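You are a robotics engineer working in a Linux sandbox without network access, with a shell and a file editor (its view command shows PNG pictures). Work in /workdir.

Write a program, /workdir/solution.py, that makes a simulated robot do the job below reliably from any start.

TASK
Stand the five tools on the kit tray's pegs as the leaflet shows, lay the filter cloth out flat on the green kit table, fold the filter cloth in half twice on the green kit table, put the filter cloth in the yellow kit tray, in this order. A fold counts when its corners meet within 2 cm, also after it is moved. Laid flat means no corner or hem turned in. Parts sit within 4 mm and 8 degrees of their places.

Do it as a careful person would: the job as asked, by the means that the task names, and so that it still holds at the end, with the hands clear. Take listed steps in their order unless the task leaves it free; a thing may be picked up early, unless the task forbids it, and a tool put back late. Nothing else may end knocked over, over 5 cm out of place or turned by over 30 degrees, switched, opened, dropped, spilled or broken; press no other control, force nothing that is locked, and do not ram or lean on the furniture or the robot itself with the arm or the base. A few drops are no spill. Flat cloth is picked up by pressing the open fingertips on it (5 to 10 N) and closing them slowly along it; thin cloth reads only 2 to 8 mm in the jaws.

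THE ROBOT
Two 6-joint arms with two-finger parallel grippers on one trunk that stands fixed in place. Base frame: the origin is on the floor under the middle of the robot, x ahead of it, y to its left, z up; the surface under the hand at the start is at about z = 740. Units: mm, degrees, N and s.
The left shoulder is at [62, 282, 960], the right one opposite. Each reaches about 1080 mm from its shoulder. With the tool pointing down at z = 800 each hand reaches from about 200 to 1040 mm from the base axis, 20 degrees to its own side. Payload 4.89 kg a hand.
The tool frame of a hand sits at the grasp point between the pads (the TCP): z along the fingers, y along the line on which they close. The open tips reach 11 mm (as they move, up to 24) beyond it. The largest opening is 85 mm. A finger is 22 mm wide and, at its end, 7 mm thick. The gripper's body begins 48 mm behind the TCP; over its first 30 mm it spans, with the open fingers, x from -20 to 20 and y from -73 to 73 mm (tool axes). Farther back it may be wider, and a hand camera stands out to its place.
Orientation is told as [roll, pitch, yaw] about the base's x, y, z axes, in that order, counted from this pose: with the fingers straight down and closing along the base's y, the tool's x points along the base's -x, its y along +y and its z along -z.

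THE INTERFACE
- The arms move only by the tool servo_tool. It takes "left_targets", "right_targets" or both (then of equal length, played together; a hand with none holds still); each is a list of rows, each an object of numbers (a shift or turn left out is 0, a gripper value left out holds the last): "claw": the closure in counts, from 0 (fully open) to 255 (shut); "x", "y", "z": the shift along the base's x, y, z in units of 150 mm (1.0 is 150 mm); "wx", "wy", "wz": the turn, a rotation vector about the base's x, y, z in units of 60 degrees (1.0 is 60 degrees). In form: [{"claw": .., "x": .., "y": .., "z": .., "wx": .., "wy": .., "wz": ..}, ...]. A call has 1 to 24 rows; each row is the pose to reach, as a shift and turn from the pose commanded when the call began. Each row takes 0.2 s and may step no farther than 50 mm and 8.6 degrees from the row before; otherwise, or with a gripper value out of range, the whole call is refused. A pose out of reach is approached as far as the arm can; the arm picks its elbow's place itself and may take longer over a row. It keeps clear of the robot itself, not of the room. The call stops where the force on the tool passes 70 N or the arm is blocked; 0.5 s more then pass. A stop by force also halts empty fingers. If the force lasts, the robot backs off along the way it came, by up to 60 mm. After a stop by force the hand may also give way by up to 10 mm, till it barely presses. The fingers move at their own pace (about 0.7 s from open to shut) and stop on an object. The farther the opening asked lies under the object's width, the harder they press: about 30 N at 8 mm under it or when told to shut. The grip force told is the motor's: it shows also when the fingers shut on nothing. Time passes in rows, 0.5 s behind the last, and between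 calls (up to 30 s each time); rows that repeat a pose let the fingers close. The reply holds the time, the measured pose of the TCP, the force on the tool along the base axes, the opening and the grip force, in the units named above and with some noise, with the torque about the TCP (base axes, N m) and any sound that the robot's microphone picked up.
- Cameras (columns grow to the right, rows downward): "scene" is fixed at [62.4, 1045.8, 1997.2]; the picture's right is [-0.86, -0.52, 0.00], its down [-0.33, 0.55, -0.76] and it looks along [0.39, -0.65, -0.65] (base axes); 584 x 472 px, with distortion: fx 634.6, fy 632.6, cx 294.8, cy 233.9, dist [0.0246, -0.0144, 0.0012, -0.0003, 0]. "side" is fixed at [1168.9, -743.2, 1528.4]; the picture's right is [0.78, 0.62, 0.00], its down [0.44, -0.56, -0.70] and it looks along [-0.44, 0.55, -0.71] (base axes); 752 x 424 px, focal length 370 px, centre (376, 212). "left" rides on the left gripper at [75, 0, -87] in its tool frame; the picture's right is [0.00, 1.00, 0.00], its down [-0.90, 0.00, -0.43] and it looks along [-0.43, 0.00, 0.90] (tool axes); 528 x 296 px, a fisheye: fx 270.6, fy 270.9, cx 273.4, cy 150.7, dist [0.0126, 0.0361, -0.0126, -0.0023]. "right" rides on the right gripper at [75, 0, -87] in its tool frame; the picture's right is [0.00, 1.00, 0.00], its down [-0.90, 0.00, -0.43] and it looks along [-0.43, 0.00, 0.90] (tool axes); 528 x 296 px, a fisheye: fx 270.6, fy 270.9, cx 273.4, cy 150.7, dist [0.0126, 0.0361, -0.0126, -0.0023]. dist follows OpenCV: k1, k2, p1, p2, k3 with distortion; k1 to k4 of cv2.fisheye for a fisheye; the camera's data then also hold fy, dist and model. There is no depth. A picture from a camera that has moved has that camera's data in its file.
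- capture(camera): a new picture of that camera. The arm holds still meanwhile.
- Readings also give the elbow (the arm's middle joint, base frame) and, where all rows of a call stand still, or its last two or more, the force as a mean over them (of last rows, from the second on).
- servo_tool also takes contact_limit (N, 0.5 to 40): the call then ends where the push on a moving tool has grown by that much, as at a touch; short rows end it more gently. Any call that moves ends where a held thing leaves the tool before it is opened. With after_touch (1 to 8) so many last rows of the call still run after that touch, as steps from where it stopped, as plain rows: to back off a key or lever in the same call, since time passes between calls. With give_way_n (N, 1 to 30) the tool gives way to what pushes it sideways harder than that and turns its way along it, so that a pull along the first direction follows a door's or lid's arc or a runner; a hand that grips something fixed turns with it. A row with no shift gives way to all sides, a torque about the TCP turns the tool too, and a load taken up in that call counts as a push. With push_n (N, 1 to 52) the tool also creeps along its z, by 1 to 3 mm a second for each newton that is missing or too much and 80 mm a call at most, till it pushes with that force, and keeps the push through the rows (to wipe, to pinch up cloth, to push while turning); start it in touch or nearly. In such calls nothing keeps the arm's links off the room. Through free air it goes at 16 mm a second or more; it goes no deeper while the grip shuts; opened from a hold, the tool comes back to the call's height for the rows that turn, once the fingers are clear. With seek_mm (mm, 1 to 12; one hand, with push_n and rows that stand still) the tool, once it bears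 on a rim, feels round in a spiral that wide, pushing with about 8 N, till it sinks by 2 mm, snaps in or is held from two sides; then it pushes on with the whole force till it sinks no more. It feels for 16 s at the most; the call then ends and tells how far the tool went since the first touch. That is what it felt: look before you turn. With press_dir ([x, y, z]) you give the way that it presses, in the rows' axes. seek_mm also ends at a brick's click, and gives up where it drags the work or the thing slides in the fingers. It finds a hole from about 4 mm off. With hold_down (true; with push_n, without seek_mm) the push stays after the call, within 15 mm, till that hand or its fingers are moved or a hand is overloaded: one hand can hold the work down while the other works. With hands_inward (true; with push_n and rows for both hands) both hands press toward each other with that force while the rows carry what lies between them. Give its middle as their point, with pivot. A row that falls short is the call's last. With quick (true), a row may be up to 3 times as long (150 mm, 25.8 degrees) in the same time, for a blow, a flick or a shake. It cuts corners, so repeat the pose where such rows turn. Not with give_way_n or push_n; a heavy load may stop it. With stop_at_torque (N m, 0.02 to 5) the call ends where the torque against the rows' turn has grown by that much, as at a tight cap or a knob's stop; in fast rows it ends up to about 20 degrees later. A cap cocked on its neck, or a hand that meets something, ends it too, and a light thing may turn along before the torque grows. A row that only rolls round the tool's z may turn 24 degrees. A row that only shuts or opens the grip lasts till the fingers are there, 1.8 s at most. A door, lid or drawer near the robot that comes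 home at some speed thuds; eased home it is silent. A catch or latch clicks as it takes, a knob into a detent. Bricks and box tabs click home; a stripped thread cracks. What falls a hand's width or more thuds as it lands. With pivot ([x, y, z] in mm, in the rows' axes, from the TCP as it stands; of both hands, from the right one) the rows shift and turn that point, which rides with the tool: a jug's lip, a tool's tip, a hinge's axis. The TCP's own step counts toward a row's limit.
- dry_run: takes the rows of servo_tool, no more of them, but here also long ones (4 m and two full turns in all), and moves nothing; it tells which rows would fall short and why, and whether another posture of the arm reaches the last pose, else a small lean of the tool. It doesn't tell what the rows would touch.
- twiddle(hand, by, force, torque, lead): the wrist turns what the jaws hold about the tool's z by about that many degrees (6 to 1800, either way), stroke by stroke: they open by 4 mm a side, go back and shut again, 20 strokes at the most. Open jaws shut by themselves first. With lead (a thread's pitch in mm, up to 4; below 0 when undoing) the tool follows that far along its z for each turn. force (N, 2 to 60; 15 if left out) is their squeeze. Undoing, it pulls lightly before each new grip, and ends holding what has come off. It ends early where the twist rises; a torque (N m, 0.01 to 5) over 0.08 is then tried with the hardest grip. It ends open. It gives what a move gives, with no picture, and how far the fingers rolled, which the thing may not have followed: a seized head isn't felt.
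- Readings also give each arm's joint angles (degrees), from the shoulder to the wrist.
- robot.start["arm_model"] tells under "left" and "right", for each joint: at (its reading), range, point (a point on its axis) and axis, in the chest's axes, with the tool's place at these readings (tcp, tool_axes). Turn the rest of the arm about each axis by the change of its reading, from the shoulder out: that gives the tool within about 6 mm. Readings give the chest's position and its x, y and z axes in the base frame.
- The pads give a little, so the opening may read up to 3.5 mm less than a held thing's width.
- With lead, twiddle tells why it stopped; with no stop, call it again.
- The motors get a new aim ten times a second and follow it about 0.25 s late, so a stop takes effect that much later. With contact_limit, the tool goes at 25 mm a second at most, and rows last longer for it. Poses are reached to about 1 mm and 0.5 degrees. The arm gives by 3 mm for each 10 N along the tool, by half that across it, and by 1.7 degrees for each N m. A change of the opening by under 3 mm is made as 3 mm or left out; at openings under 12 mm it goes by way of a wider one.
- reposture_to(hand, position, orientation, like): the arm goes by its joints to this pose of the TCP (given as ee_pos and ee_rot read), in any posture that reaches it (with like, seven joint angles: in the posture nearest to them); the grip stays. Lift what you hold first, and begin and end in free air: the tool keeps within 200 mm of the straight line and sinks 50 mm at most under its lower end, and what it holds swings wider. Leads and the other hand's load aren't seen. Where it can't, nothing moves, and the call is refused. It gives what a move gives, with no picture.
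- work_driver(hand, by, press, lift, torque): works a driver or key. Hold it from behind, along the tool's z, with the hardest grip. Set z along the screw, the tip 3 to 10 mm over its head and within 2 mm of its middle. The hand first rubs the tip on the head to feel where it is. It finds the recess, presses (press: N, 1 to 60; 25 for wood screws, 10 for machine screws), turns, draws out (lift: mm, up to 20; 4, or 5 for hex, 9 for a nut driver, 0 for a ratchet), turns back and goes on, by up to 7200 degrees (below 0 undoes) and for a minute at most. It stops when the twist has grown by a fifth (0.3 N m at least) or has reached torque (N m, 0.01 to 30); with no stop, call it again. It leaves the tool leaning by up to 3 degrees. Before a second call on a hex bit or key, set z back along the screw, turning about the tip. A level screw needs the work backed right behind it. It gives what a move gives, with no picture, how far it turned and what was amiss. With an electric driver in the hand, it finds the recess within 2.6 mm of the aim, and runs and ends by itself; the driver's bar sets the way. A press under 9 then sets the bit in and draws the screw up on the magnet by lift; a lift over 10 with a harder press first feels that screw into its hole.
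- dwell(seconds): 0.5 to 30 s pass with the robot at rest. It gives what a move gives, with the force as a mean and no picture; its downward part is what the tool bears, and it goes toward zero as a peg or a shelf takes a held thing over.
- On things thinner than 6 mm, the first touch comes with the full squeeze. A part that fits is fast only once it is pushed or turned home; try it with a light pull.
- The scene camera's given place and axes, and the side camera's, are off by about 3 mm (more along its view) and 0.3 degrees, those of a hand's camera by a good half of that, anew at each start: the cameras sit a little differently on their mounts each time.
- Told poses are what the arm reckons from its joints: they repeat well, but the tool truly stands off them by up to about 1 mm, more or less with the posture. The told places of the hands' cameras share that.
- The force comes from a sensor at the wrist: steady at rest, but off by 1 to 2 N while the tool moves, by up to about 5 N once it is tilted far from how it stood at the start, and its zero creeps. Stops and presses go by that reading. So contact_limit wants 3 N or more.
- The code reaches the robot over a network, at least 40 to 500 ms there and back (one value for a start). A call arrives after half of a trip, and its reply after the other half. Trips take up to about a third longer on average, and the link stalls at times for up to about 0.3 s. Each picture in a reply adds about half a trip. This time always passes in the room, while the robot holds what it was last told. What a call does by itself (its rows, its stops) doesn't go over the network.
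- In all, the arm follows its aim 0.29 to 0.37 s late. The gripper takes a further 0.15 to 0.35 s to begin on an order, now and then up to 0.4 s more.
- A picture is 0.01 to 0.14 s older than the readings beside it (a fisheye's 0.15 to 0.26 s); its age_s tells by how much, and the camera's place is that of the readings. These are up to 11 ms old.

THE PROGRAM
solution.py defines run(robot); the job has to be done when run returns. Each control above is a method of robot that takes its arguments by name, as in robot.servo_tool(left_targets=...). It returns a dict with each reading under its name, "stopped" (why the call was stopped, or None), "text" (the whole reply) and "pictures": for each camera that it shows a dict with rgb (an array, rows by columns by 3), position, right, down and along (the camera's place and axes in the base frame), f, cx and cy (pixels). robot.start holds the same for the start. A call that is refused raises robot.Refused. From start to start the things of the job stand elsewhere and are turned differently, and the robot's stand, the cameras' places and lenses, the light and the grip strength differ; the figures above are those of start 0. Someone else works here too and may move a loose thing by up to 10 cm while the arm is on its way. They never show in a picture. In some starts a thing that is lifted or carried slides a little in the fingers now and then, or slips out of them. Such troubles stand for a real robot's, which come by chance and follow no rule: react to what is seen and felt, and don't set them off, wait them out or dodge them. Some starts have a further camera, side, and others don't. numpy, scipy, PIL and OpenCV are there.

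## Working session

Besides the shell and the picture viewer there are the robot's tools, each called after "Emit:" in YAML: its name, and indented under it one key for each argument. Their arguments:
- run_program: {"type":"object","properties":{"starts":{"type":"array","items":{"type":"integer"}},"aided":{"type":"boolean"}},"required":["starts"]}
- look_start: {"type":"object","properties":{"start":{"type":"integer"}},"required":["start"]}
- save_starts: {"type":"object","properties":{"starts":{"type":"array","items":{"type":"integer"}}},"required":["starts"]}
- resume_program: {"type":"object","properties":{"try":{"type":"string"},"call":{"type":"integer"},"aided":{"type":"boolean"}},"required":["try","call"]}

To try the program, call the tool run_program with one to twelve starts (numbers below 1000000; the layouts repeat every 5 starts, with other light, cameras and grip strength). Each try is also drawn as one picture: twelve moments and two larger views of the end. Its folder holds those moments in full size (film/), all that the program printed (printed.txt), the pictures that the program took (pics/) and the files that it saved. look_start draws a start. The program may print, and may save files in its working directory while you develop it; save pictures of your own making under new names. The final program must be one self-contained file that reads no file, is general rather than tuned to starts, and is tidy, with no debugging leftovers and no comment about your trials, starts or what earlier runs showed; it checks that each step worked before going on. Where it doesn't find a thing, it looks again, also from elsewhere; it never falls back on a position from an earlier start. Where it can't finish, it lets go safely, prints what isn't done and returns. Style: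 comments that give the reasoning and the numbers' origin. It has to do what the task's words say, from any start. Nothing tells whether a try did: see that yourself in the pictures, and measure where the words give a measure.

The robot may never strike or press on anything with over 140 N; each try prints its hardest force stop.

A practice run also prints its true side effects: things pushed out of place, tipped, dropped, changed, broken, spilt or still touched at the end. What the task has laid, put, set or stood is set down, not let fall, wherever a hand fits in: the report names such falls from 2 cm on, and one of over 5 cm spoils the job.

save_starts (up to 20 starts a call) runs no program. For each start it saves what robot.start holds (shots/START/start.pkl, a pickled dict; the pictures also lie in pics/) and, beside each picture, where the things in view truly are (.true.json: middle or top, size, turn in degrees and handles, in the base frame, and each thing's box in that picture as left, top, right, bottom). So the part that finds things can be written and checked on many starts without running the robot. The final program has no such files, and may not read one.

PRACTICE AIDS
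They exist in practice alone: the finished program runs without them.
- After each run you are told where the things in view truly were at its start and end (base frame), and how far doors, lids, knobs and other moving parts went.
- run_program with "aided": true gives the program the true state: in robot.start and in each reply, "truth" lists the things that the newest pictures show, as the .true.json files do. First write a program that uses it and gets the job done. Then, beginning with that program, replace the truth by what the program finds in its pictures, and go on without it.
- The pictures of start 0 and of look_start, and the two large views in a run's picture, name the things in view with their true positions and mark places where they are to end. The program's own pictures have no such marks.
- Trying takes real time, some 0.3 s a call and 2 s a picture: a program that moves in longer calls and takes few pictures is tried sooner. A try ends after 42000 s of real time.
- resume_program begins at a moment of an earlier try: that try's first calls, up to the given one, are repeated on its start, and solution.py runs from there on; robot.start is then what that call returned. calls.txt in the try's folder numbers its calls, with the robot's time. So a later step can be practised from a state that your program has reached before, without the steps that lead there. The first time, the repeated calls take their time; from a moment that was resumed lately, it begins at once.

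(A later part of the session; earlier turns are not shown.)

```bash
cd /workdir; cat src/10_base.py src/40_tools.py
```

```text
import collections
import copy
import functools
import itertools

import cv2
import numpy as np
from scipy import ndimage, optimize, sparse
from scipy.sparse import csgraph
from scipy.spatial.transform import Rotation

# --------------------------------------------------------------------------
# The robot: geometry, moves and pictures.  Units: mm, degrees, N.
# --------------------------------------------------------------------------
HANDS = ("left", "right")
SIDE = {"left": 1.0, "right": -1.0}
OTHER = {"left": "right", "right": "left"}
UP = np.array([0.0, 0.0, 1.0])
TABLE_Z = 740.0
# Link lengths, as robot.start["arm_model"] gives them.
ARM_BASE = np.array([60.0, 420.0, 960.0])
UPPER_ARM, FOREARM, WRIST_SIDE, WRIST_LINK, WRIST_TO_TCP = 425.0, 392.0, 134.0, 100.0, 242.0
# The tool's axes at orientation [0, 0, 0], and the hand camera in the tool's frame.
TOOL_AXES = np.diag([-1.0, 1.0, -1.0])
CAMERA_IN_TOOL = np.array([75.0, 0.0, -87.0])
CAMERA_AXES = np.array([[0.0, 1.0, 0.0], [-0.903, 0.0, -0.43], [-0.43, 0.0, 0.903]])
MAX_GAP = 85.2
# Above the 1 to 2 N by which the force reading is off in motion.
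TOUCH = 5.0


class Trouble(Exception):
    """A step did not work out; the caller looks again and retries."""


class Beyond(Trouble):
    """A thing is out of sight or of reach, which trying again will hardly mend."""


def unit(v):
    v = np.asarray(v, float)
    return v / max(np.linalg.norm(v), 1e-9)


def dist(a, b):
    return float(np.linalg.norm(np.subtract(a, b)))


def heading(angle):
    return np.array([np.cos(np.radians(angle)), np.sin(np.radians(angle))])


def bearing(v):
    return float(np.degrees(np.arctan2(v[1], v[0])))


def left_of(v):
    return np.array([-v[1], v[0]])


def wrap(angle, period=360.0):
    return (angle + period / 2) % period - period / 2


def above(xy, height):
    """The point that lies so high over the table."""
    return np.array([xy[0], xy[1], TABLE_Z + height])


def facing(yaw, lean=0.0, toward=None):
    """Fingers down and yawed, then swung by `lean` to point toward a bearing."""
    axis = -left_of(heading(yaw if toward is None else toward))
    return (Rotation.from_rotvec(np.r_[axis, 0.0] * lean, degrees=True)
            * Rotation.from_euler("z", yaw, degrees=True))


def yawed(angle):
    return Rotation.from_euler("z", angle, degrees=True)


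def yaw_of(rot):
    """A hand's yaw, read off the line on which its fingers close."""
    return wrap(bearing(rot.apply([0.0, 1.0, 0.0])) - 90)


def between(first, second, share):
    """The pose (position, rotation) part of the way from one pose to another."""
    turn = (second[1] * first[1].inv()).as_rotvec()
    return first[0] + (second[0] - first[0]) * share, Rotation.from_rotvec(turn * share) * first[1]


def poses_along(way):
    """The poses through some waypoints, at most 25 mm and 12 degrees apart."""
    for first, second in zip(way, way[1:]):
        steps = max(dist(first[0], second[0]) / 25, np.degrees((second[1] * first[1].inv()).magnitude()) / 12)
        for share in np.linspace(0, 1, 2 + int(steps)):
            yield between(first, second, share)


def tool_axes(rot):
    return rot.as_matrix() @ TOOL_AXES


def tip_reach(gap):
    """How far the tips stand beyond the TCP: they swing on 57 mm links, 11 mm open to 24 shut."""
    return 24.0 - 57.0 + np.sqrt(57.0 ** 2 - (gap / 2 - 6.3) ** 2)


def tips_at(point, rot, gap=0.0):
    """The pose with the fingertips to both sides of a point and their lowest edge at its height."""
    axes = tool_axes(rot)
    return point + (11 * abs(axes[2, 0]) + (gap / 2 + 7) * abs(axes[2, 1])) * UP - tip_reach(gap) * axes[:, 2], rot


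def arm_base(hand):
    return ARM_BASE * [1.0, SIDE[hand], 1.0]


def outward(hand, point):
    """The bearing of a point from the arm's own base."""
    return bearing(np.asarray(point)[:2] - arm_base(hand)[:2])


def posture(hand, pos, rot):
    """The wrist's middle, the way in which the link behind it points, and the bearing of the arm's plane."""
    along = tool_axes(rot)[:, 2]
    wrist = pos - WRIST_TO_TCP * along
    aside = np.degrees(np.arcsin(min(WRIST_SIDE / dist(wrist[:2], arm_base(hand)[:2]), 1.0)))
    plane = outward(hand, wrist) + SIDE[hand] * aside
    return wrist, np.cross(along, np.r_[heading(plane + 90), 0.0]), plane


def reach_margin(hand, pos, rot):
    """By how many mm the arm, elbow up, is short of being stretched; below 0 if it can't get there."""
    axes, base = tool_axes(rot), arm_base(hand)
    wrist, link, plane = posture(hand, pos, rot)
    roll = np.degrees(np.arctan2(link @ axes[:, 1], -link @ axes[:, 0]))
    # Stay 20 degrees off the wrist's singularity and inside the last joint's 175 degrees.
    if dist(wrist[:2], base[:2]) < 2 * WRIST_SIDE or np.linalg.norm(link) < 0.34 or abs(roll) > 168:
        return -1000.0
    joint = wrist - WRIST_LINK * unit(link) - base
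    return UPPER_ARM + FOREARM - float(np.hypot(joint[:2] @ heading(plane), joint[2]))


def within_reach(hand, pos, rot, margin=6.0):
    """The rotation, leaned away from the arm's base by as little as it takes to reach pos."""
    axis = np.r_[-left_of(heading(outward(hand, pos))), 0.0]
    leaning = (Rotation.from_rotvec(axis * lean, degrees=True) * rot for lean in range(0, 70, 2))
    return next((r for r in leaning if reach_margin(hand, pos, r) > margin), rot)


def reaching(hand, point, rot, gap=0.0):
    """As tips_at, with the hand leaned outward by as much as the reach asks."""
    axis = np.r_[-left_of(heading(outward(hand, point))), 0.0]
    for lean in range(0, 70, 2):
        pose = tips_at(point, Rotation.from_rotvec(axis * lean, degrees=True) * rot, gap)
        if reach_margin(hand, *pose) > 8:
            return pose
    raise Beyond(f"the {hand} hand does not reach that far")


def hand_spheres(pos, rot, gap):
    """Centres and radii of spheres that stand for fingers, links, body, camera and wrist."""
    tip, half = tip_reach(gap), gap / 2
    finger = [(6, half + 3.5, tip - 4, 5), (6, half + 6, tip - 22, 8), (4, half + 12, tip - 42, 14),
              (0, half / 2 + 36, -48, 18), (0, 42, -72, 22)]
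    parts = np.array([(sx * x, sy * y, z, r) for x, y, z, r in finger for sx in (1, -1) for sy in (1, -1)]
                     + [(0, 0, -70, 22), (0, 0, -115, 40), (82, 0, -101, 26)] + [(0, 0, z, 44) for z in (-165, -220, -270)])
    return pos + parts[:, :3] @ tool_axes(rot).T, parts[:, 3]


def arms_apart(left, right, gap=MAX_GAP):
    """The least distance between the arms at two poses; the wrist's housings are 80 mm thick."""
    spheres = []
    for hand, (pos, rot) in zip(HANDS, (left, right)):
        centres, radii = hand_spheres(pos, rot, gap)
        wrist, link, plane = posture(hand, pos, rot)
        housings = wrist + np.array([(50, 0), (100, 0), (130, 0), (100, 67), (100, 134)]) @ [
            -unit(link), np.r_[SIDE[hand] * heading(plane + 90), 0.0]]
        spheres.append((np.vstack([centres, housings]), np.r_[radii, [42.0] * len(housings)]))
    (first, first_radii), (second, second_radii) = spheres
    return float((np.linalg.norm(first[:, None] - second, axis=-1) - first_radii[:, None] - second_radii).min())


class Rig:
    """The two arms, commanded in absolute poses."""

    def __init__(self, robot):
        self.robot = robot
        self.state = robot.start
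        # Rows count from the pose last commanded, so that is kept here.
        self.aim = {hand: (self.pos(hand), self.rot(hand)) for hand in HANDS}
        self.mount_error = {hand: np.zeros(6) for hand in HANDS}

    def pos(self, hand):
        return np.array(self.state[hand + "_ee_pos"], float)

    def rot(self, hand):
        return Rotation.from_euler("xyz", self.state[hand + "_ee_rot"], degrees=True)

    def gap(self, hand):
        return float(self.state[hand + "_finger_gap"])

    def squeeze(self, hand):
        return float(self.state[hand + "_grasp_force"])

    def force(self, hand):
        return np.array(self.state[hand + "_contact_force"], float)

    def steady_force(self, hand):
        self.state = self.robot.dwell(seconds=1.0)
        return self.force(hand)

    def tips(self, hand):
        return self.pos(hand) + tip_reach(self.gap(hand)) * tool_axes(self.rot(hand))[:, 2]

    def picture(self, hand):
        return Picture(self.robot.capture(camera=hand)["pictures"][hand], self.gap(hand), self.mount_error[hand])

    def play(self, rows, **options):
        """Run rows of (position, rotation, opening or None) per hand; gives why they stopped, or None."""
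        for first in range(0, len(next(iter(rows.values()))), 24):
            targets = {}
            for hand, poses in rows.items():
                origin, turned = self.aim[hand]
                targets[hand + "_targets"] = part = []
                for pos, rot, gap in poses[first:first + 24]:
                    step = np.r_[(pos - origin) / 150.0, (rot * turned.inv()).as_rotvec(degrees=True) / 60.0]
                    part.append(dict(zip(("x", "y", "z", "wx", "wy", "wz"), map(float, step))))
                    if gap is not None:
                        part[-1]["claw"] = float(np.clip(255.0 * (1.0 - gap / MAX_GAP), 0.0, 255.0))
            try:
                self.state = self.robot.servo_tool(**targets, **options)
            except self.robot.Refused as refusal:
                raise Trouble(f"a move was refused: {refusal}") from refusal
            stopped = self.state["stopped"]
            for hand, poses in rows.items():
                pos, rot, _ = poses[first:first + 24][-1]
                # After a stop, a press or a row that fell short, the robot aims at where it stands.
                miss = dist(pos, self.pos(hand)) + 60 * (rot * self.rot(hand).inv()).magnitude()
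                give = 1.5 + 0.6 * np.linalg.norm(self.force(hand))
                lost = self.state["stopped"] or miss > give or "push_n" in options
                self.aim[hand] = (self.pos(hand), self.rot(hand)) if lost else (pos, rot)
                if miss > 15 and "push_n" not in options:
                    stopped = stopped or f"the {hand} hand fell short"
            if stopped:
                return stopped
        return None

    def closest(self, paths):
        """How near the arms come to each other on their way, as far as that is under 100 mm."""
        count = max(map(len, paths.values()))
        stages = list(zip(*([self.aim[hand], *paths.get(hand, [self.aim[hand]] * count)] for hand in HANDS)))
        least = 100.0
        for first, second in zip(stages, stages[1:]):
            for share in np.linspace(1, 0, 1 + int(max(dist(a[0], b[0]) for a, b in zip(first, second)) / 35), endpoint=False):
                left, right = (between(a, b, share) for a, b in zip(first, second))
                if dist(left[0][:2], right[0][:2]) < 400:
                    least = min(least, arms_apart(left, right))
        return least

    def follow(self, paths, speed=240.0, gap=None, **options):
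        """Take each hand through its (position, rotation) waypoints, the hands in step."""
        if self.closest(paths) < min(arms_apart(*map(self.aim.get, HANDS)) - 2, 0.0):
            raise Trouble("the arms would touch each other")
        rows = {hand: [] for hand in paths}
        last = {hand: self.aim[hand] for hand in paths}
        most_turn = 24.0 if options.get("quick") else 8.2
        for stage in zip(*paths.values()):
            goals = {hand: (np.asarray(pos, float), rot) for hand, (pos, rot) in zip(paths, stage)}
            count = int(np.ceil(max(max(dist(pos, last[hand][0]) / (0.2 * speed),
                                        np.degrees((rot * last[hand][1].inv()).magnitude()) / most_turn)
                                    for hand, (pos, rot) in goals.items()) - 1e-6))
            for hand, goal in goals.items():
                rows[hand] += [(*between(last[hand], goal, i / count), gap) for i in range(1, count + 1)]
            last = goals
        rows = {hand: poses or [(*last[hand], gap)] for hand, poses in rows.items()}
        return self.play(rows, **options)

    def move(self, hand, pos, rot=None, **options):
        return self.follow({hand: [(pos, self.aim[hand][1] if rot is None else rot)]}, **options)

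    def shift(self, hand, by, **options):
        return self.move(hand, self.aim[hand][0] + by, **options)

    def jaws(self, gaps):
        """Open or shut fingers; such a row lasts until they are there."""
        self.play({hand: [(*self.aim[hand], gap)] for hand, gap in gaps.items()})


# --------------------------------------------------------------------------
# The tools.  Only the right hand reaches the pegs, so the left one sets
# down within its reach those that stand too far to the left.
# --------------------------------------------------------------------------
# A tool may slide down in the fingers by about this much and still be held.
SAG = 15.0
# A fallen tool is taken by its socket this far from its foot.
SOCKET = 21.0
# Both hands reach this spot, and it is well away from the table's edge.
MEETING = np.array([780.0, -70.0])


class ToolWork:
    def __init__(self, bench):
        self.bench = bench
        self.rig = bench.rig
        self.held = None

    def wanted_yaw(self, tool):
        """The leaflet's view from above has the crevice tool's slot along the row, the upholstery tool's across."""
        return self.bench.tray.place[2] + (0.0 if tool.name == "upholstery tool" else 90.0)

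    def grip_for(self, hand, tool):
        """The hand's rotation for the best grip on a standing tool; None if it can't reach or has no room.

        A flat tool is taken by its faces, which sets its yaw exactly.  A far one is reached by leaning
        the hand about the line on which the fingers close, which leaves the pads upright.
        """
        pos = above(tool.place, tool.grip_height + self.bench.floor(tool.place))
        over = pos + (tool.height - tool.grip_height + 34) * UP
        way = self.bench.low_way(tool.place, MEETING, tool)
        farthest = above(max(way, key=lambda spot: dist(spot, arm_base(hand)[:2])), tool.grip_height + 20)
        yaws = outward(hand, pos) + np.arange(-90, 91, 15) if tool.round else tool.place[2] + np.array([0, 180])
        others = self.bench.obstacles(but=tool)
        grips = []
        for yaw, lean in itertools.product(yaws, range(0, 31, 5)):
            rot = facing(yaw, lean)
            if reach_margin(hand, over, rot) < 8 or reach_margin(hand, farthest, rot) < 16:
                continue
            room = clearance(others, *hand_spheres(pos, rot, tool.grip_width + 22))
            if room > (3 if hand == "right" and tool.place[1] > 0 else -3):
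                # A leaning hand is wider, which on the way may force the tool up over its neighbours.
                room = min(room, *(clearance(others, *hand_spheres(above(spot, tool.grip_height + 14), rot, tool.grip_width))
                                   for spot in way[:12]))
                grips.append((min(room, 14.0) - 0.2 * lean - 0.03 * abs(wrap(yaw - self.wanted_yaw(tool))), rot))
< truncated lines 336-412 >
...           return foot
        feet = np.array([lowest(spot, rot) for spot, rot in zip(spots, rots)])
        halfway = [lowest(spot, rot) for spot, rot in zip((spots[1:] + spots[:-1]) / 2, rots)]
        feet = np.max([feet, [0.0, *halfway], [*halfway, 0.0], [0.0] * len(halfway) + [last]], axis=0)
        # It climbs by 45 degrees at most, as the arm rounds off sharper corners.
        feet = (feet - 24.0 * np.abs(np.subtract.outer(range(len(feet)), range(len(feet))))).max(axis=1)
        way = [(above(spot, foot + tool.grip_height), rot) for spot, foot, rot in zip(spots, feet, rots)]
        stopped = rig.follow({hand: [(pos, within_reach(hand, pos, rot)) for pos, rot in way]}, speed=70)
        if stopped or not self.holds(hand, tool):
            raise Trouble(stopped or f"the {tool.name} has left the {hand} hand")

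    def let_go(self, hand, tool):
        """Open by a little only, as neighbours may stand close, and rise clear of the tool."""
        self.held = None
        self.rig.jaws({hand: min(max(self.rig.gap(hand), tool.grip_width) + 10, MAX_GAP)})
        pos = self.rig.aim[hand][0] + (tool.height - tool.grip_height + 45) * UP
        self.rig.move(hand, pos, within_reach(hand, pos, self.rig.aim[hand][1]), speed=150)

    def set_down(self, hand, tool, spot, yaw, **how):
        self.carry(hand, tool, [spot], yaw, **how)
        self.rig.move(hand, above(spot, tool.grip_height - 8), speed=25, contact_limit=TOUCH)
        self.let_go(hand, tool)
        tool.place = np.r_[spot, yaw]

    def pass_over(self, tool):
        """The left hand stands the tool within the right one's reach."""
        self.pick("left", tool)
        yaw = yaw_of(self.rig.aim["left"][1])
        if tool_axes(self.rig.aim["left"][1])[2, 2] < -0.99 and not tool.round:
            yaw += wrap(self.wanted_yaw(tool) - yaw, 180)
        self.set_down("left", tool, self.free_spot(tool, MEETING), yaw)

    def put_on_peg(self, tool):
        rig, bench = self.rig, self.bench
        self.pick("right", tool)
        yaw, peg = self.wanted_yaw(tool), bench.peg(tool)
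        ahead = heading(bench.tray.place[2])
        # With the peg off to one side of the fingers, one picture shows both it and the held tool.
        spots = [peg - 75 * ahead] if tool.name != "upholstery tool" else [peg - 85 * ahead + 10 * left_of(ahead),
                                                                           peg - 85 * ahead - 30 * left_of(ahead),
                                                                           peg - 65 * left_of(ahead)]
        spots[-1] = spots[-1] + 25 * heading(yaw)
        self.carry("right", tool, spots, yaw, last=TRAY_WALL + SAG + 5)
        picture = rig.picture("right")
        aim = peg - self.foot_in_hand("right", tool, picture)
        found = find_peg(picture, peg)
        print(tool.name, "peg", None if found is None else found - peg)  # DBG
        if found is None or dist(found, peg) > 3:
            bench.gauged = False
            raise Trouble("the peg is no longer where it was")
        self.feel_onto_peg(tool, aim)
        doubtful = tool.soft or rig.pos("right")[2] > TABLE_Z + TRAY_FLOOR + tool.grip_height + 2
        self.let_go("right", tool)
        tool.place = np.r_[peg, yaw]
        if doubtful:
            self.press_home(tool)

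    def press_home(self, tool):
        """Push a tool down on its peg with the fingertips, which also tells whether it is seated."""
        rig = self.rig
        gap = max(2 * tool.rings[-1, :, 1].max() - 16, 0.0)
        seated, rot = tips_at(above(tool.place, TRAY_FLOOR + tool.height), facing(tool.place[2]), gap)
        rig.move("right", seated + (PEG_TOP + 3) * UP, rot)
        rig.jaws({"right": gap})
        # A cocked socket takes about 20 N, and snaps down only after the press has stopped.
        for force in (10, 22, 30, 30):
            rig.move("right", seated - 7 * UP, speed=20, contact_limit=force)
            proud = rig.pos("right")[2] - seated[2]
            print("proud", force, proud)  # DBG
            if proud < 3:
                break
            rig.shift("right", 5 * UP)
        rig.shift("right", 25 * UP)
        if proud >= 3:
            raise Trouble(f"the {tool.name} sticks on its peg")

    def feel_onto_peg(self, tool, aim):
        """Lower the held tool over its peg, which it fits to little more than 1 mm.

        The tray is loose and would follow a rubbing search.  So if the socket's rim lands on the peg, the
        tool is lifted and put down again a little aside, first along the pads, which don't centre it.
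        """
        rig = self.rig
        hover, rot = tool.grip_height + TRAY_WALL + SAG, rig.aim["right"][1]
        for aside in [(0, 0), (1.6, 0), (-1.6, 0), (0.8, 1.4), (-0.8, -1.4), (0.8, -1.4), (-0.8, 1.4), (3.2, 0), (-3.2, 0)]:
            spot = from_frame(np.r_[aim, yaw_of(rot)], aside)
            stopped = rig.follow({"right": [(above(rig.aim["right"][0], hover), rot), (above(spot, hover), rot)]}, speed=130)
            rig.aim["right"] = (rig.pos("right"), rot)
            gap = rig.gap("right")
            rig.move("right", above(spot, tool.grip_height - 4), speed=20, contact_limit=TOUCH)
            if stopped or not self.holds("right", tool):
                raise Trouble(stopped or f"the {tool.name} has left the right hand")
            hover = rig.pos("right")[2] - TABLE_Z + 3
            print("tap", aside, hover - 3 - tool.grip_height)  # DBG
            # A rubber socket rubs from some 3 mm down the peg, which rounds it and so spreads the jaws.
            sunk = PEG_TOP + tool.grip_height + 3 - hover
            if sunk > 5 or tool.soft and (rig.gap("right") > gap + 1 or sunk > 3 and aside == (0, 0)):
                if tool.soft:
                    rig.move("right", above(spot, tool.grip_height + TRAY_FLOOR), speed=20, contact_limit=4 * TOUCH)
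                return
        raise Trouble(f"the {tool.name} does not go onto its peg")

    # ---- a tool that has fallen over ----

    def plan_raising(self, tool):
        """The hand, its opening and its waypoints from a grip on a fallen tool to where it sets that down.

        The hand leans toward the tool's mouth, so that a quarter turn stands the tool up and leaves the hand
        leaning the other way.  Where no arm can do that, the tool is first laid down at a better place; for that
        it may also be taken near its mouth, if its socket has rolled up against something.
        """
        rot, foot = resting(tool.rings, tool.place)
        axis, floor = rot[:, 2], self.bench.floor(tool.place)
        across = unit(np.cross(UP, axis))
        obstacles = self.bench.obstacles(but=tool)
        table = [((self.bench.front + 400, 0, 0), np.array([400.0, 1000.0]), 0.0)]
        spot = self.free_spot(tool, (730, -110))
        raised = Rotation.from_rotvec(-across * np.arccos(axis[2]))
        plans = []
        for at, hand, lean, side, roll in itertools.product((SOCKET, 0.55 * tool.height, tool.height - 11), HANDS,
                                                            (45, 35, 25, 0, -25, -45), (1, -1), (0, 15, -15, 30, -30)):
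            held = foot + at * axis + floor * UP
            gap = 17 + np.interp(at, tool.rings[:, 0, 2], np.ptp(tool.rings @ (across @ rot), axis=1))
            along = Rotation.from_rotvec(across * (90 + lean), degrees=True).apply(axis)
            axes = np.array([np.cross(side * across, along), side * across, along]).T
            grip = Rotation.from_rotvec(axis * roll, degrees=True) * Rotation.from_matrix(axes @ TOOL_AXES)
            # The tool's axis lies 9 mm up the pads, or as far as the table lets the tips go down.
            pos = held - 14 * tool_axes(grip)[:, 2]
            short = max(tips_at(above(pos, floor + 1), grip, gap / 2)[0][2] - pos[2], 0.0) / -tool_axes(grip)[2, 2]
            pos -= short * tool_axes(grip)[:, 2]
            lifted = pos + 60 * UP
            room = min(clearance(obstacles, *hand_spheres(p, grip, gap)) for p in (pos, pos + 30 * UP))
            if short > 7 or room < -4 or min(reach_margin(hand, p, grip) for p in (pos, lifted)) < 4:
                continue
            for upright, yaw, high in itertools.product((True, False), range(-180, 180, 20), (0, 130)):
                turn = yawed(yaw) * (raised if upright else Rotation.identity())
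                if (lean < 25 or roll or at != SOCKET) if upright else abs(wrap(bearing(axis) + yaw - 180)) > 100:
                    continue
                end = above(spot, SOCKET if upright else held[2] - floor - TABLE_Z) + turn.apply(pos - held)
                cost = (300 * (not upright) + abs(lean - 45 * upright) + 3 * abs(roll) + 0.2 * abs(yaw) - 10 * min(room, 6)
                        + 0.1 * np.degrees(grip.magnitude()) + high + 0.5 * at)
                plans.append((cost, hand, gap, [(pos, grip), (lifted + high * UP, grip),
                                                (np.r_[end[:2], lifted[2] + high], turn * grip), (end, turn * grip)]))
        for _, hand, gap, way in sorted(plans, key=lambda plan: plan[0]):
            load = way[0][1].inv().apply(foot + floor * UP + np.outer([0.2, 0.55, 0.9], tool.height * axis) - way[0][0])
            if reach_margin(hand, *way[-1]) > 4 and all(
                    reach_margin(hand, pos, rot) > 4 and clearance(obstacles + table, *hand_spheres(pos, rot, gap - 4)) > 0
                    and clearance(obstacles, pos + rot.apply(load), 20.0) > 5 for pos, rot in poses_along([way[1], *way[2:]])):
                return hand, gap, way
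        raise Beyond(f"the fallen {tool.name} is out of reach")

    def look_closely(self, tool):
        """Place a tool anew by three views from close by, which tell best whether it stands or lies."""
        middle = from_frame(tool.place, [0.4 * tool.height * (len(tool.place) > 3), 0])
        hand = min(HANDS, key=lambda h: dist(middle, arm_base(h)[:2]))
        views = []
        for aside in ((-20, -80), (70, 0), (-20, 80)):
            pos = above(middle + aside, 180)
            self.bench.travel_alone(hand, pos, within_reach(hand, pos, facing(0)))
            views.append(self.rig.picture(hand))
        tool.place = None
        tool.place = self.bench.find_tool(tool, views)

    def raise_fallen(self, tool):
        rig, bench = self.rig, self.bench
        hand, gap, (grip, lifted, over, end) = self.plan_raising(tool)
        bench.travel_alone(hand, *lifted, gap=gap)
        rig.move(hand, grip[0] + 32 * UP)
        if rig.move(hand, *grip, contact_limit=TOUCH) and dist(rig.pos(hand), grip[0]) > 6:
            raise Trouble(f"the fingers touched something on the way down to the fallen {tool.name}")
        rig.jaws({hand: 0.0})
        if rig.gap(hand) < 5:
            raise Trouble(f"the fingers missed the fallen {tool.name}")
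        stopped = rig.follow({hand: [lifted, over, (end[0] + 18 * UP, end[1])]}, speed=140)
        if stopped:
            raise Trouble(stopped)
        rig.move(hand, end[0] - 12 * UP, speed=25, contact_limit=TOUCH)
        self.withdraw(hand, gap + 6)
        bench.survey(1)

    def withdraw(self, hand, gap):
        """Open the fingers, draw them back along their length and rise."""
        self.rig.jaws({hand: min(gap, MAX_GAP)})
        pos, rot = self.rig.aim[hand]
        back = pos - 50 * tool_axes(rot)[:, 2] + 10 * UP
        self.rig.follow({hand: [(p, within_reach(hand, p, rot)) for p, _ in
                                poses_along([(pos, rot), (back, rot), (above(back, max(back[2] - TABLE_Z, 170)), rot)])]})

    # ---- the whole step ----

    def misplaced(self):
        """Look at the row from two sides; gives the tools that are not seen on their pegs as wanted."""
        bench, views = self.bench, []
        for aside in (-60, 60):
            pos = above(from_frame(bench.tray.place, (75, aside)), 200)
            bench.travel_alone("right", pos, within_reach("right", pos, facing(bench.tray.place[2])))
            views.append(self.rig.picture("right"))
        wanted = np.array([np.r_[bench.peg(tool), self.wanted_yaw(tool)] for tool in bench.tools])
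        places = np.array([tool.fit(views, guess, step=4.0, floor=TRAY_FLOOR) for tool, guess in zip(bench.tools, wanted)])
        # What all tools are off by in common is the tray's shift, or the camera's.
        offs = places - wanted - np.median(places - wanted, axis=0)
        print("offs", offs.round(1).tolist(), [round(t.match(views, t.solid(p, TRAY_FLOOR)), 2) for t, p in zip(bench.tools, places)])  # DBG
        return [tool for tool, place, off in zip(bench.tools, places, offs)
                if tool.match(views, tool.solid(place, TRAY_FLOOR)) < 0.35 or np.hypot(*off[:2]) > 6 or abs(off[2]) > 9]

    def recover(self, tool):
        """Set down what a hand still holds, to take it anew; else free the hands and look at everything."""
        rig, hand = self.rig, self.held
        if hand is not None and self.holds(hand, tool):
            return self.set_down(hand, tool, self.free_spot(tool, MEETING), yaw_of(rig.aim[hand][1]), least=SAG + 7)
        self.held = None
        for hand in HANDS:
            if rig.pos(hand)[2] < TABLE_Z + 160:
                self.withdraw(hand, rig.gap(hand) + 12)
        self.bench.survey()

    def stand(self, tool):
        """Work on a tool until it is on its peg, or can't be found or reached."""
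        troubled, in_vain = False, 0
        for _ in range(24):
            try:
                if troubled:
                    self.recover(tool)
                if tool.place is None:
                    self.bench.survey(len(LOOKOUTS))
                if tool.place is not None and (troubled or len(tool.place) > 3) and not self.bench.on_peg(tool):
                    self.look_closely(tool)
                troubled = False
                if tool.place is None:
                    raise Beyond(f"the {tool.name} is not in sight")
                if not self.bench.gauged:
                    self.bench.gauge_tray()
                if len(tool.place) > 3:
                    self.raise_fallen(tool)
                elif self.grip_for("right", tool) is None:
                    self.pass_over(tool)
                else:
                    return self.put_on_peg(tool)
            except Trouble as trouble:
                print(f"{tool.name}: {trouble}")
                troubled = True
                in_vain += isinstance(trouble, Beyond)
                if in_vain == 2:
                    break
        self.recover(tool)

    def stand_all(self):
        """Stand the tools on their pegs in the leaflet's order; gives those with which that failed."""
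        todo = self.bench.tools
        for again in (False, True):
            if again:
                self.bench.survey()
            for tool in todo:
                self.stand(tool)
            todo = self.misplaced()
            if not todo:
                break
        return todo
```

```bash
cd /workdir; sed -n 44,130p src/40_tools.py; cat dev/exp.py
```

```text
                room = min(room, *(clearance(others, *hand_spheres(above(spot, tool.grip_height + 14), rot, tool.grip_width))
                                   for spot in way[:12]))
                grips.append((min(room, 14.0) - 0.2 * lean - 0.03 * abs(wrap(yaw - self.wanted_yaw(tool))), rot))
        return max(grips, key=lambda grip: grip[0], default=(0, None))[1]

    def free_spot(self, tool, near):
        """A bare place on the table that both hands reach."""
        spots = np.array([(x, y) for x in range(700, 820, 20) for y in range(-180, 61, 20)], float)
        spots = np.array([s for s in spots if all(reach_margin(h, above(s, 190), facing(0)) > 10 for h in HANDS)])
        return spots[np.argmax(np.minimum(self.bench.room(spots, but=tool), 120) - 0.05 * np.linalg.norm(spots - near, axis=1))]

    def holds(self, hand, tool):
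        return abs(self.rig.gap(hand) - tool.grip_width) < 0.4 * tool.grip_width and self.rig.squeeze(hand) > 1

    def pick(self, hand, tool):
        """Take a standing tool and lift it clear."""
        rig, bench = self.rig, self.bench
        floor = bench.floor(tool.place)
        for _ in range(3):
            rot = self.grip_for(hand, tool)
            if rot is None:
                raise Beyond(f"the {tool.name} is out of the {hand} hand's reach")
            # From just over the tool it is seen once more, as it may have been moved meanwhile.
            bench.travel_alone(hand, above(tool.place[:2] - 70 * tool_axes(rot)[:2, 2], floor + tool.height + 32), rot)
            if bench.on_peg(tool):
                # There its neighbours crowd the picture, and the peg tells its place better.
                tool.place[:2] = bench.peg(tool)
                break
            views = [rig.picture(hand)]
            place = tool.fit(views, tool.place, floor=floor)
            if tool.match(views, tool.solid(place, floor)) < 0.5:
                raise Trouble(f"the {tool.name} is no longer where it was")
            moved, tool.place = dist(place[:2], tool.place[:2]), place
            if moved < 10:
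                break
        if not tool.round:
            rot = yawed(wrap(tool.place[2] - yaw_of(rot), 180)) * rot
        rig.move(hand, above(tool.place, floor + tool.height + 28), rot, gap=tool.grip_width + 22)
        if rig.move(hand, above(tool.place, floor + tool.grip_height), contact_limit=TOUCH):
            raise Trouble(f"the fingers touched something on the way down to the {tool.name}")
        rig.jaws({hand: tool.opening(tool.grip_width)})
        if not self.holds(hand, tool):
            raise Trouble(f"the fingers missed the {tool.name}")
        self.held = hand

    def foot_in_hand(self, hand, tool, picture):
        """By how much the foot of a held tool has slid along the pads, as a shift on the table."""
        pos, turned = self.rig.pos(hand), yawed(yaw_of(self.rig.rot(hand)))

        def solid(seat):
            rings = tool.rings @ Rotation.from_euler("y", seat[1], degrees=True).as_matrix().T
            return pos + (rings + [seat[0], 0, -tool.grip_height]) @ turned.as_matrix().T
        seat = climb(lambda s: class_counts(*silhouette(picture, solid(s))) @ tool.weights, [0, 0], [4, 4], 5)
        print(tool.name, "seat", seat, tool.match([picture], solid(seat)))  # DBG
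        if abs(seat[1]) > 12 or abs(seat[0]) > 7:
            raise Trouble(f"the {tool.name} hangs askew in the {hand} hand")
        # The picture tells the shift to about 1.5 mm, so a lesser one is no news.
        return turned.apply([seat[0] * (abs(seat[0]) > 2.5), 0, 0])[:2]

    def carry(self, hand, tool, spots, yaw, last=0.0, least=6.0):
        """Take the held tool to some spots in turn and bring the hand to a yaw.

        It goes slowly, with its foot as low as clears everything, so that it is left standing if it slips.
        """
        rig = self.rig
        start, rot = rig.aim[hand]
        obstacles = self.bench.obstacles(but=tool)
        spots = np.vstack([self.bench.low_way(start, spots[0], tool), *spots[1:]])
        # The hand turns where there is most room.
        shares = np.r_[0.0, np.clip(self.bench.room(spots[1:], but=tool), 15, 100).cumsum()]
        rots = [yawed(wrap(yaw - yaw_of(rot)) * share / shares[-1]) * rot for share in shares]

        def lowest(spot, rot):
            for foot in np.arange(least, 160.0, 6.0) + self.bench.floor(spot):
                load = tool.solid(np.r_[spot, yaw_of(rot)], foot)[:, ::2].reshape(-1, 3)
                load = np.vstack([load, (load[:12] + above(spot, foot)) / 2])
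                hand_room = clearance(obstacles, *hand_spheres(above(spot, foot + tool.grip_height), rot, rig.gap(hand)))
                if min(clearance(obstacles, load - SAG * UP, 0.0), hand_room) > 4:
                    break
            return foot
        feet = np.array([lowest(spot, rot) for spot, rot in zip(spots, rots)])
        halfway = [lowest(spot, rot) for spot, rot in zip((spots[1:] + spots[:-1]) / 2, rots)]
        feet = np.max([feet, [0.0, *halfway], [*halfway, 0.0], [0.0] * len(halfway) + [last]], axis=0)
        # It climbs by 45 degrees at most, as the arm rounds off sharper corners.
        feet = (feet - 24.0 * np.abs(np.subtract.outer(range(len(feet)), range(len(feet))))).max(axis=1)
        way = [(above(spot, foot + tool.grip_height), rot) for spot, foot, rot in zip(spots, feet, rots)]
        stopped = rig.follow({hand: [(pos, within_reach(hand, pos, rot)) for pos, rot in way]}, speed=70)

def rep(c=None):
    c=c or ('side' if 'side' in SPY.start['pictures'] or HASSIDE else 'scene')
    C=cloth(c)
    if C is not None:
        t=[t for t in SPY.truth if t['name']=='filter cloth'][0]
        _print(SPY.n,(C-[0,0,740]).astype(int).tolist(),'spread',int(max(dist(a,b) for a in C for b in C)),t['lies_open'],t['top_z']-740,'gaps',SPY.last['left_finger_gap'],SPY.last['right_finger_gap'])
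    return C
HASSIDE=False
def watch(cls,*names,cam=None):
    for n in names:
        def w(self,*a,_f=getattr(cls,n),**k):
            try: return _f(self,*a,**k)
            finally: _print(_f.__name__,end=' '); rep(cam)
        setattr(cls,n,w)
def quick(robot,tray,mount,bin,near,folds):
    rig,b=setup(robot,tray,mount,False); b.bin.place=np.array(bin,float); b.front=599.
    b.top=(GRID[...,0]>603)&(GRID[...,1]>-736)&(GRID[...,1]<536)
    for t in b.tools: t.place=np.r_[b.peg(t),ToolWork(b).wanted_yaw(t)]
    c=ClothWork(b); c.near=np.array(near,float); c.in_bin=False; c.folds=folds; return c
def snap(rig,side=False):
    for h in HANDS: rig.picture(h)
    if side: rep()
def base42(robot,near=(750,-36),folds=0):
    c=quick(robot,(805,-424,0),[1.278,1.222,0.779,0.156,-0.056,-0.017],(959,379,0),near,folds)
    c.cramped=False; c.bin_home=np.array([1068.4,120.1,-13.8]); return c
def closeup(c,p,yaws=(0,90,-90),hand=None,h=35):
    p=np.array(p[:2],float); hand=hand or ('left' if p[1]>-40 else 'right')
    for yaw in yaws:
        pos=above(p+35*heading(yaw),h+15); c.bench.travel_alone(hand,pos,within_reach(hand,pos,facing(yaw))); c.rig.picture(hand)
def base22(robot,near=(829,-3),folds=0):
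    c=quick(robot,(805,-424,0),[-0.929,0.431,-0.069,0.14,-0.073,-0.04],(959,382,0),near,folds)
    c.cramped=False; c.bin_home=np.array([990.4,159.7,26.6]); return c
def look(c):
    o=c.overview(); return o,c.folds_seen(o)
def ear(at=(600,220),note=''):
    C=cloth('scene'); i=int(np.argmin(np.linalg.norm(C[:,:2]-at,axis=1))); k=(C[i-1]+C[(i+1)%4]-C[(i+2)%4])
    print(note,'ear',C[i]-[0,0,740],'inward %.0f'%(dist(k[:2],C[i,:2])),'home',k[:2]); return C[i],k[:2]
def lows(c,k,yaws,hand='left'):
    for y in yaws:
        c.bench.travel({hand:tips_at(above(k[:2]+30*heading(y),22),facing(y,30),MAX_GAP)},MAX_GAP); c.rig.picture(hand)
def base24(robot,at=(688,211.8)):
    c=quick(robot,(805,-425,0),[-0.219,0.635,1.364,0.126,-0.107,-0.046],(1070,120,-14),(900,0),0); b=c.bench
    b.tools[3].place=np.r_[at,0.]; b.tools[4].place=np.array([746,78,68.]); b.heap=(np.array([935,259,0.]),np.array([65,115.]),90.)
    return b,ToolWork(b)
def tr(*names):
    SPY.capture(camera='scene'); print([(t['name'],t['centre'],t.get('tilt')) for t in SPY.truth if any(n in t['name'] for n in names)])
```

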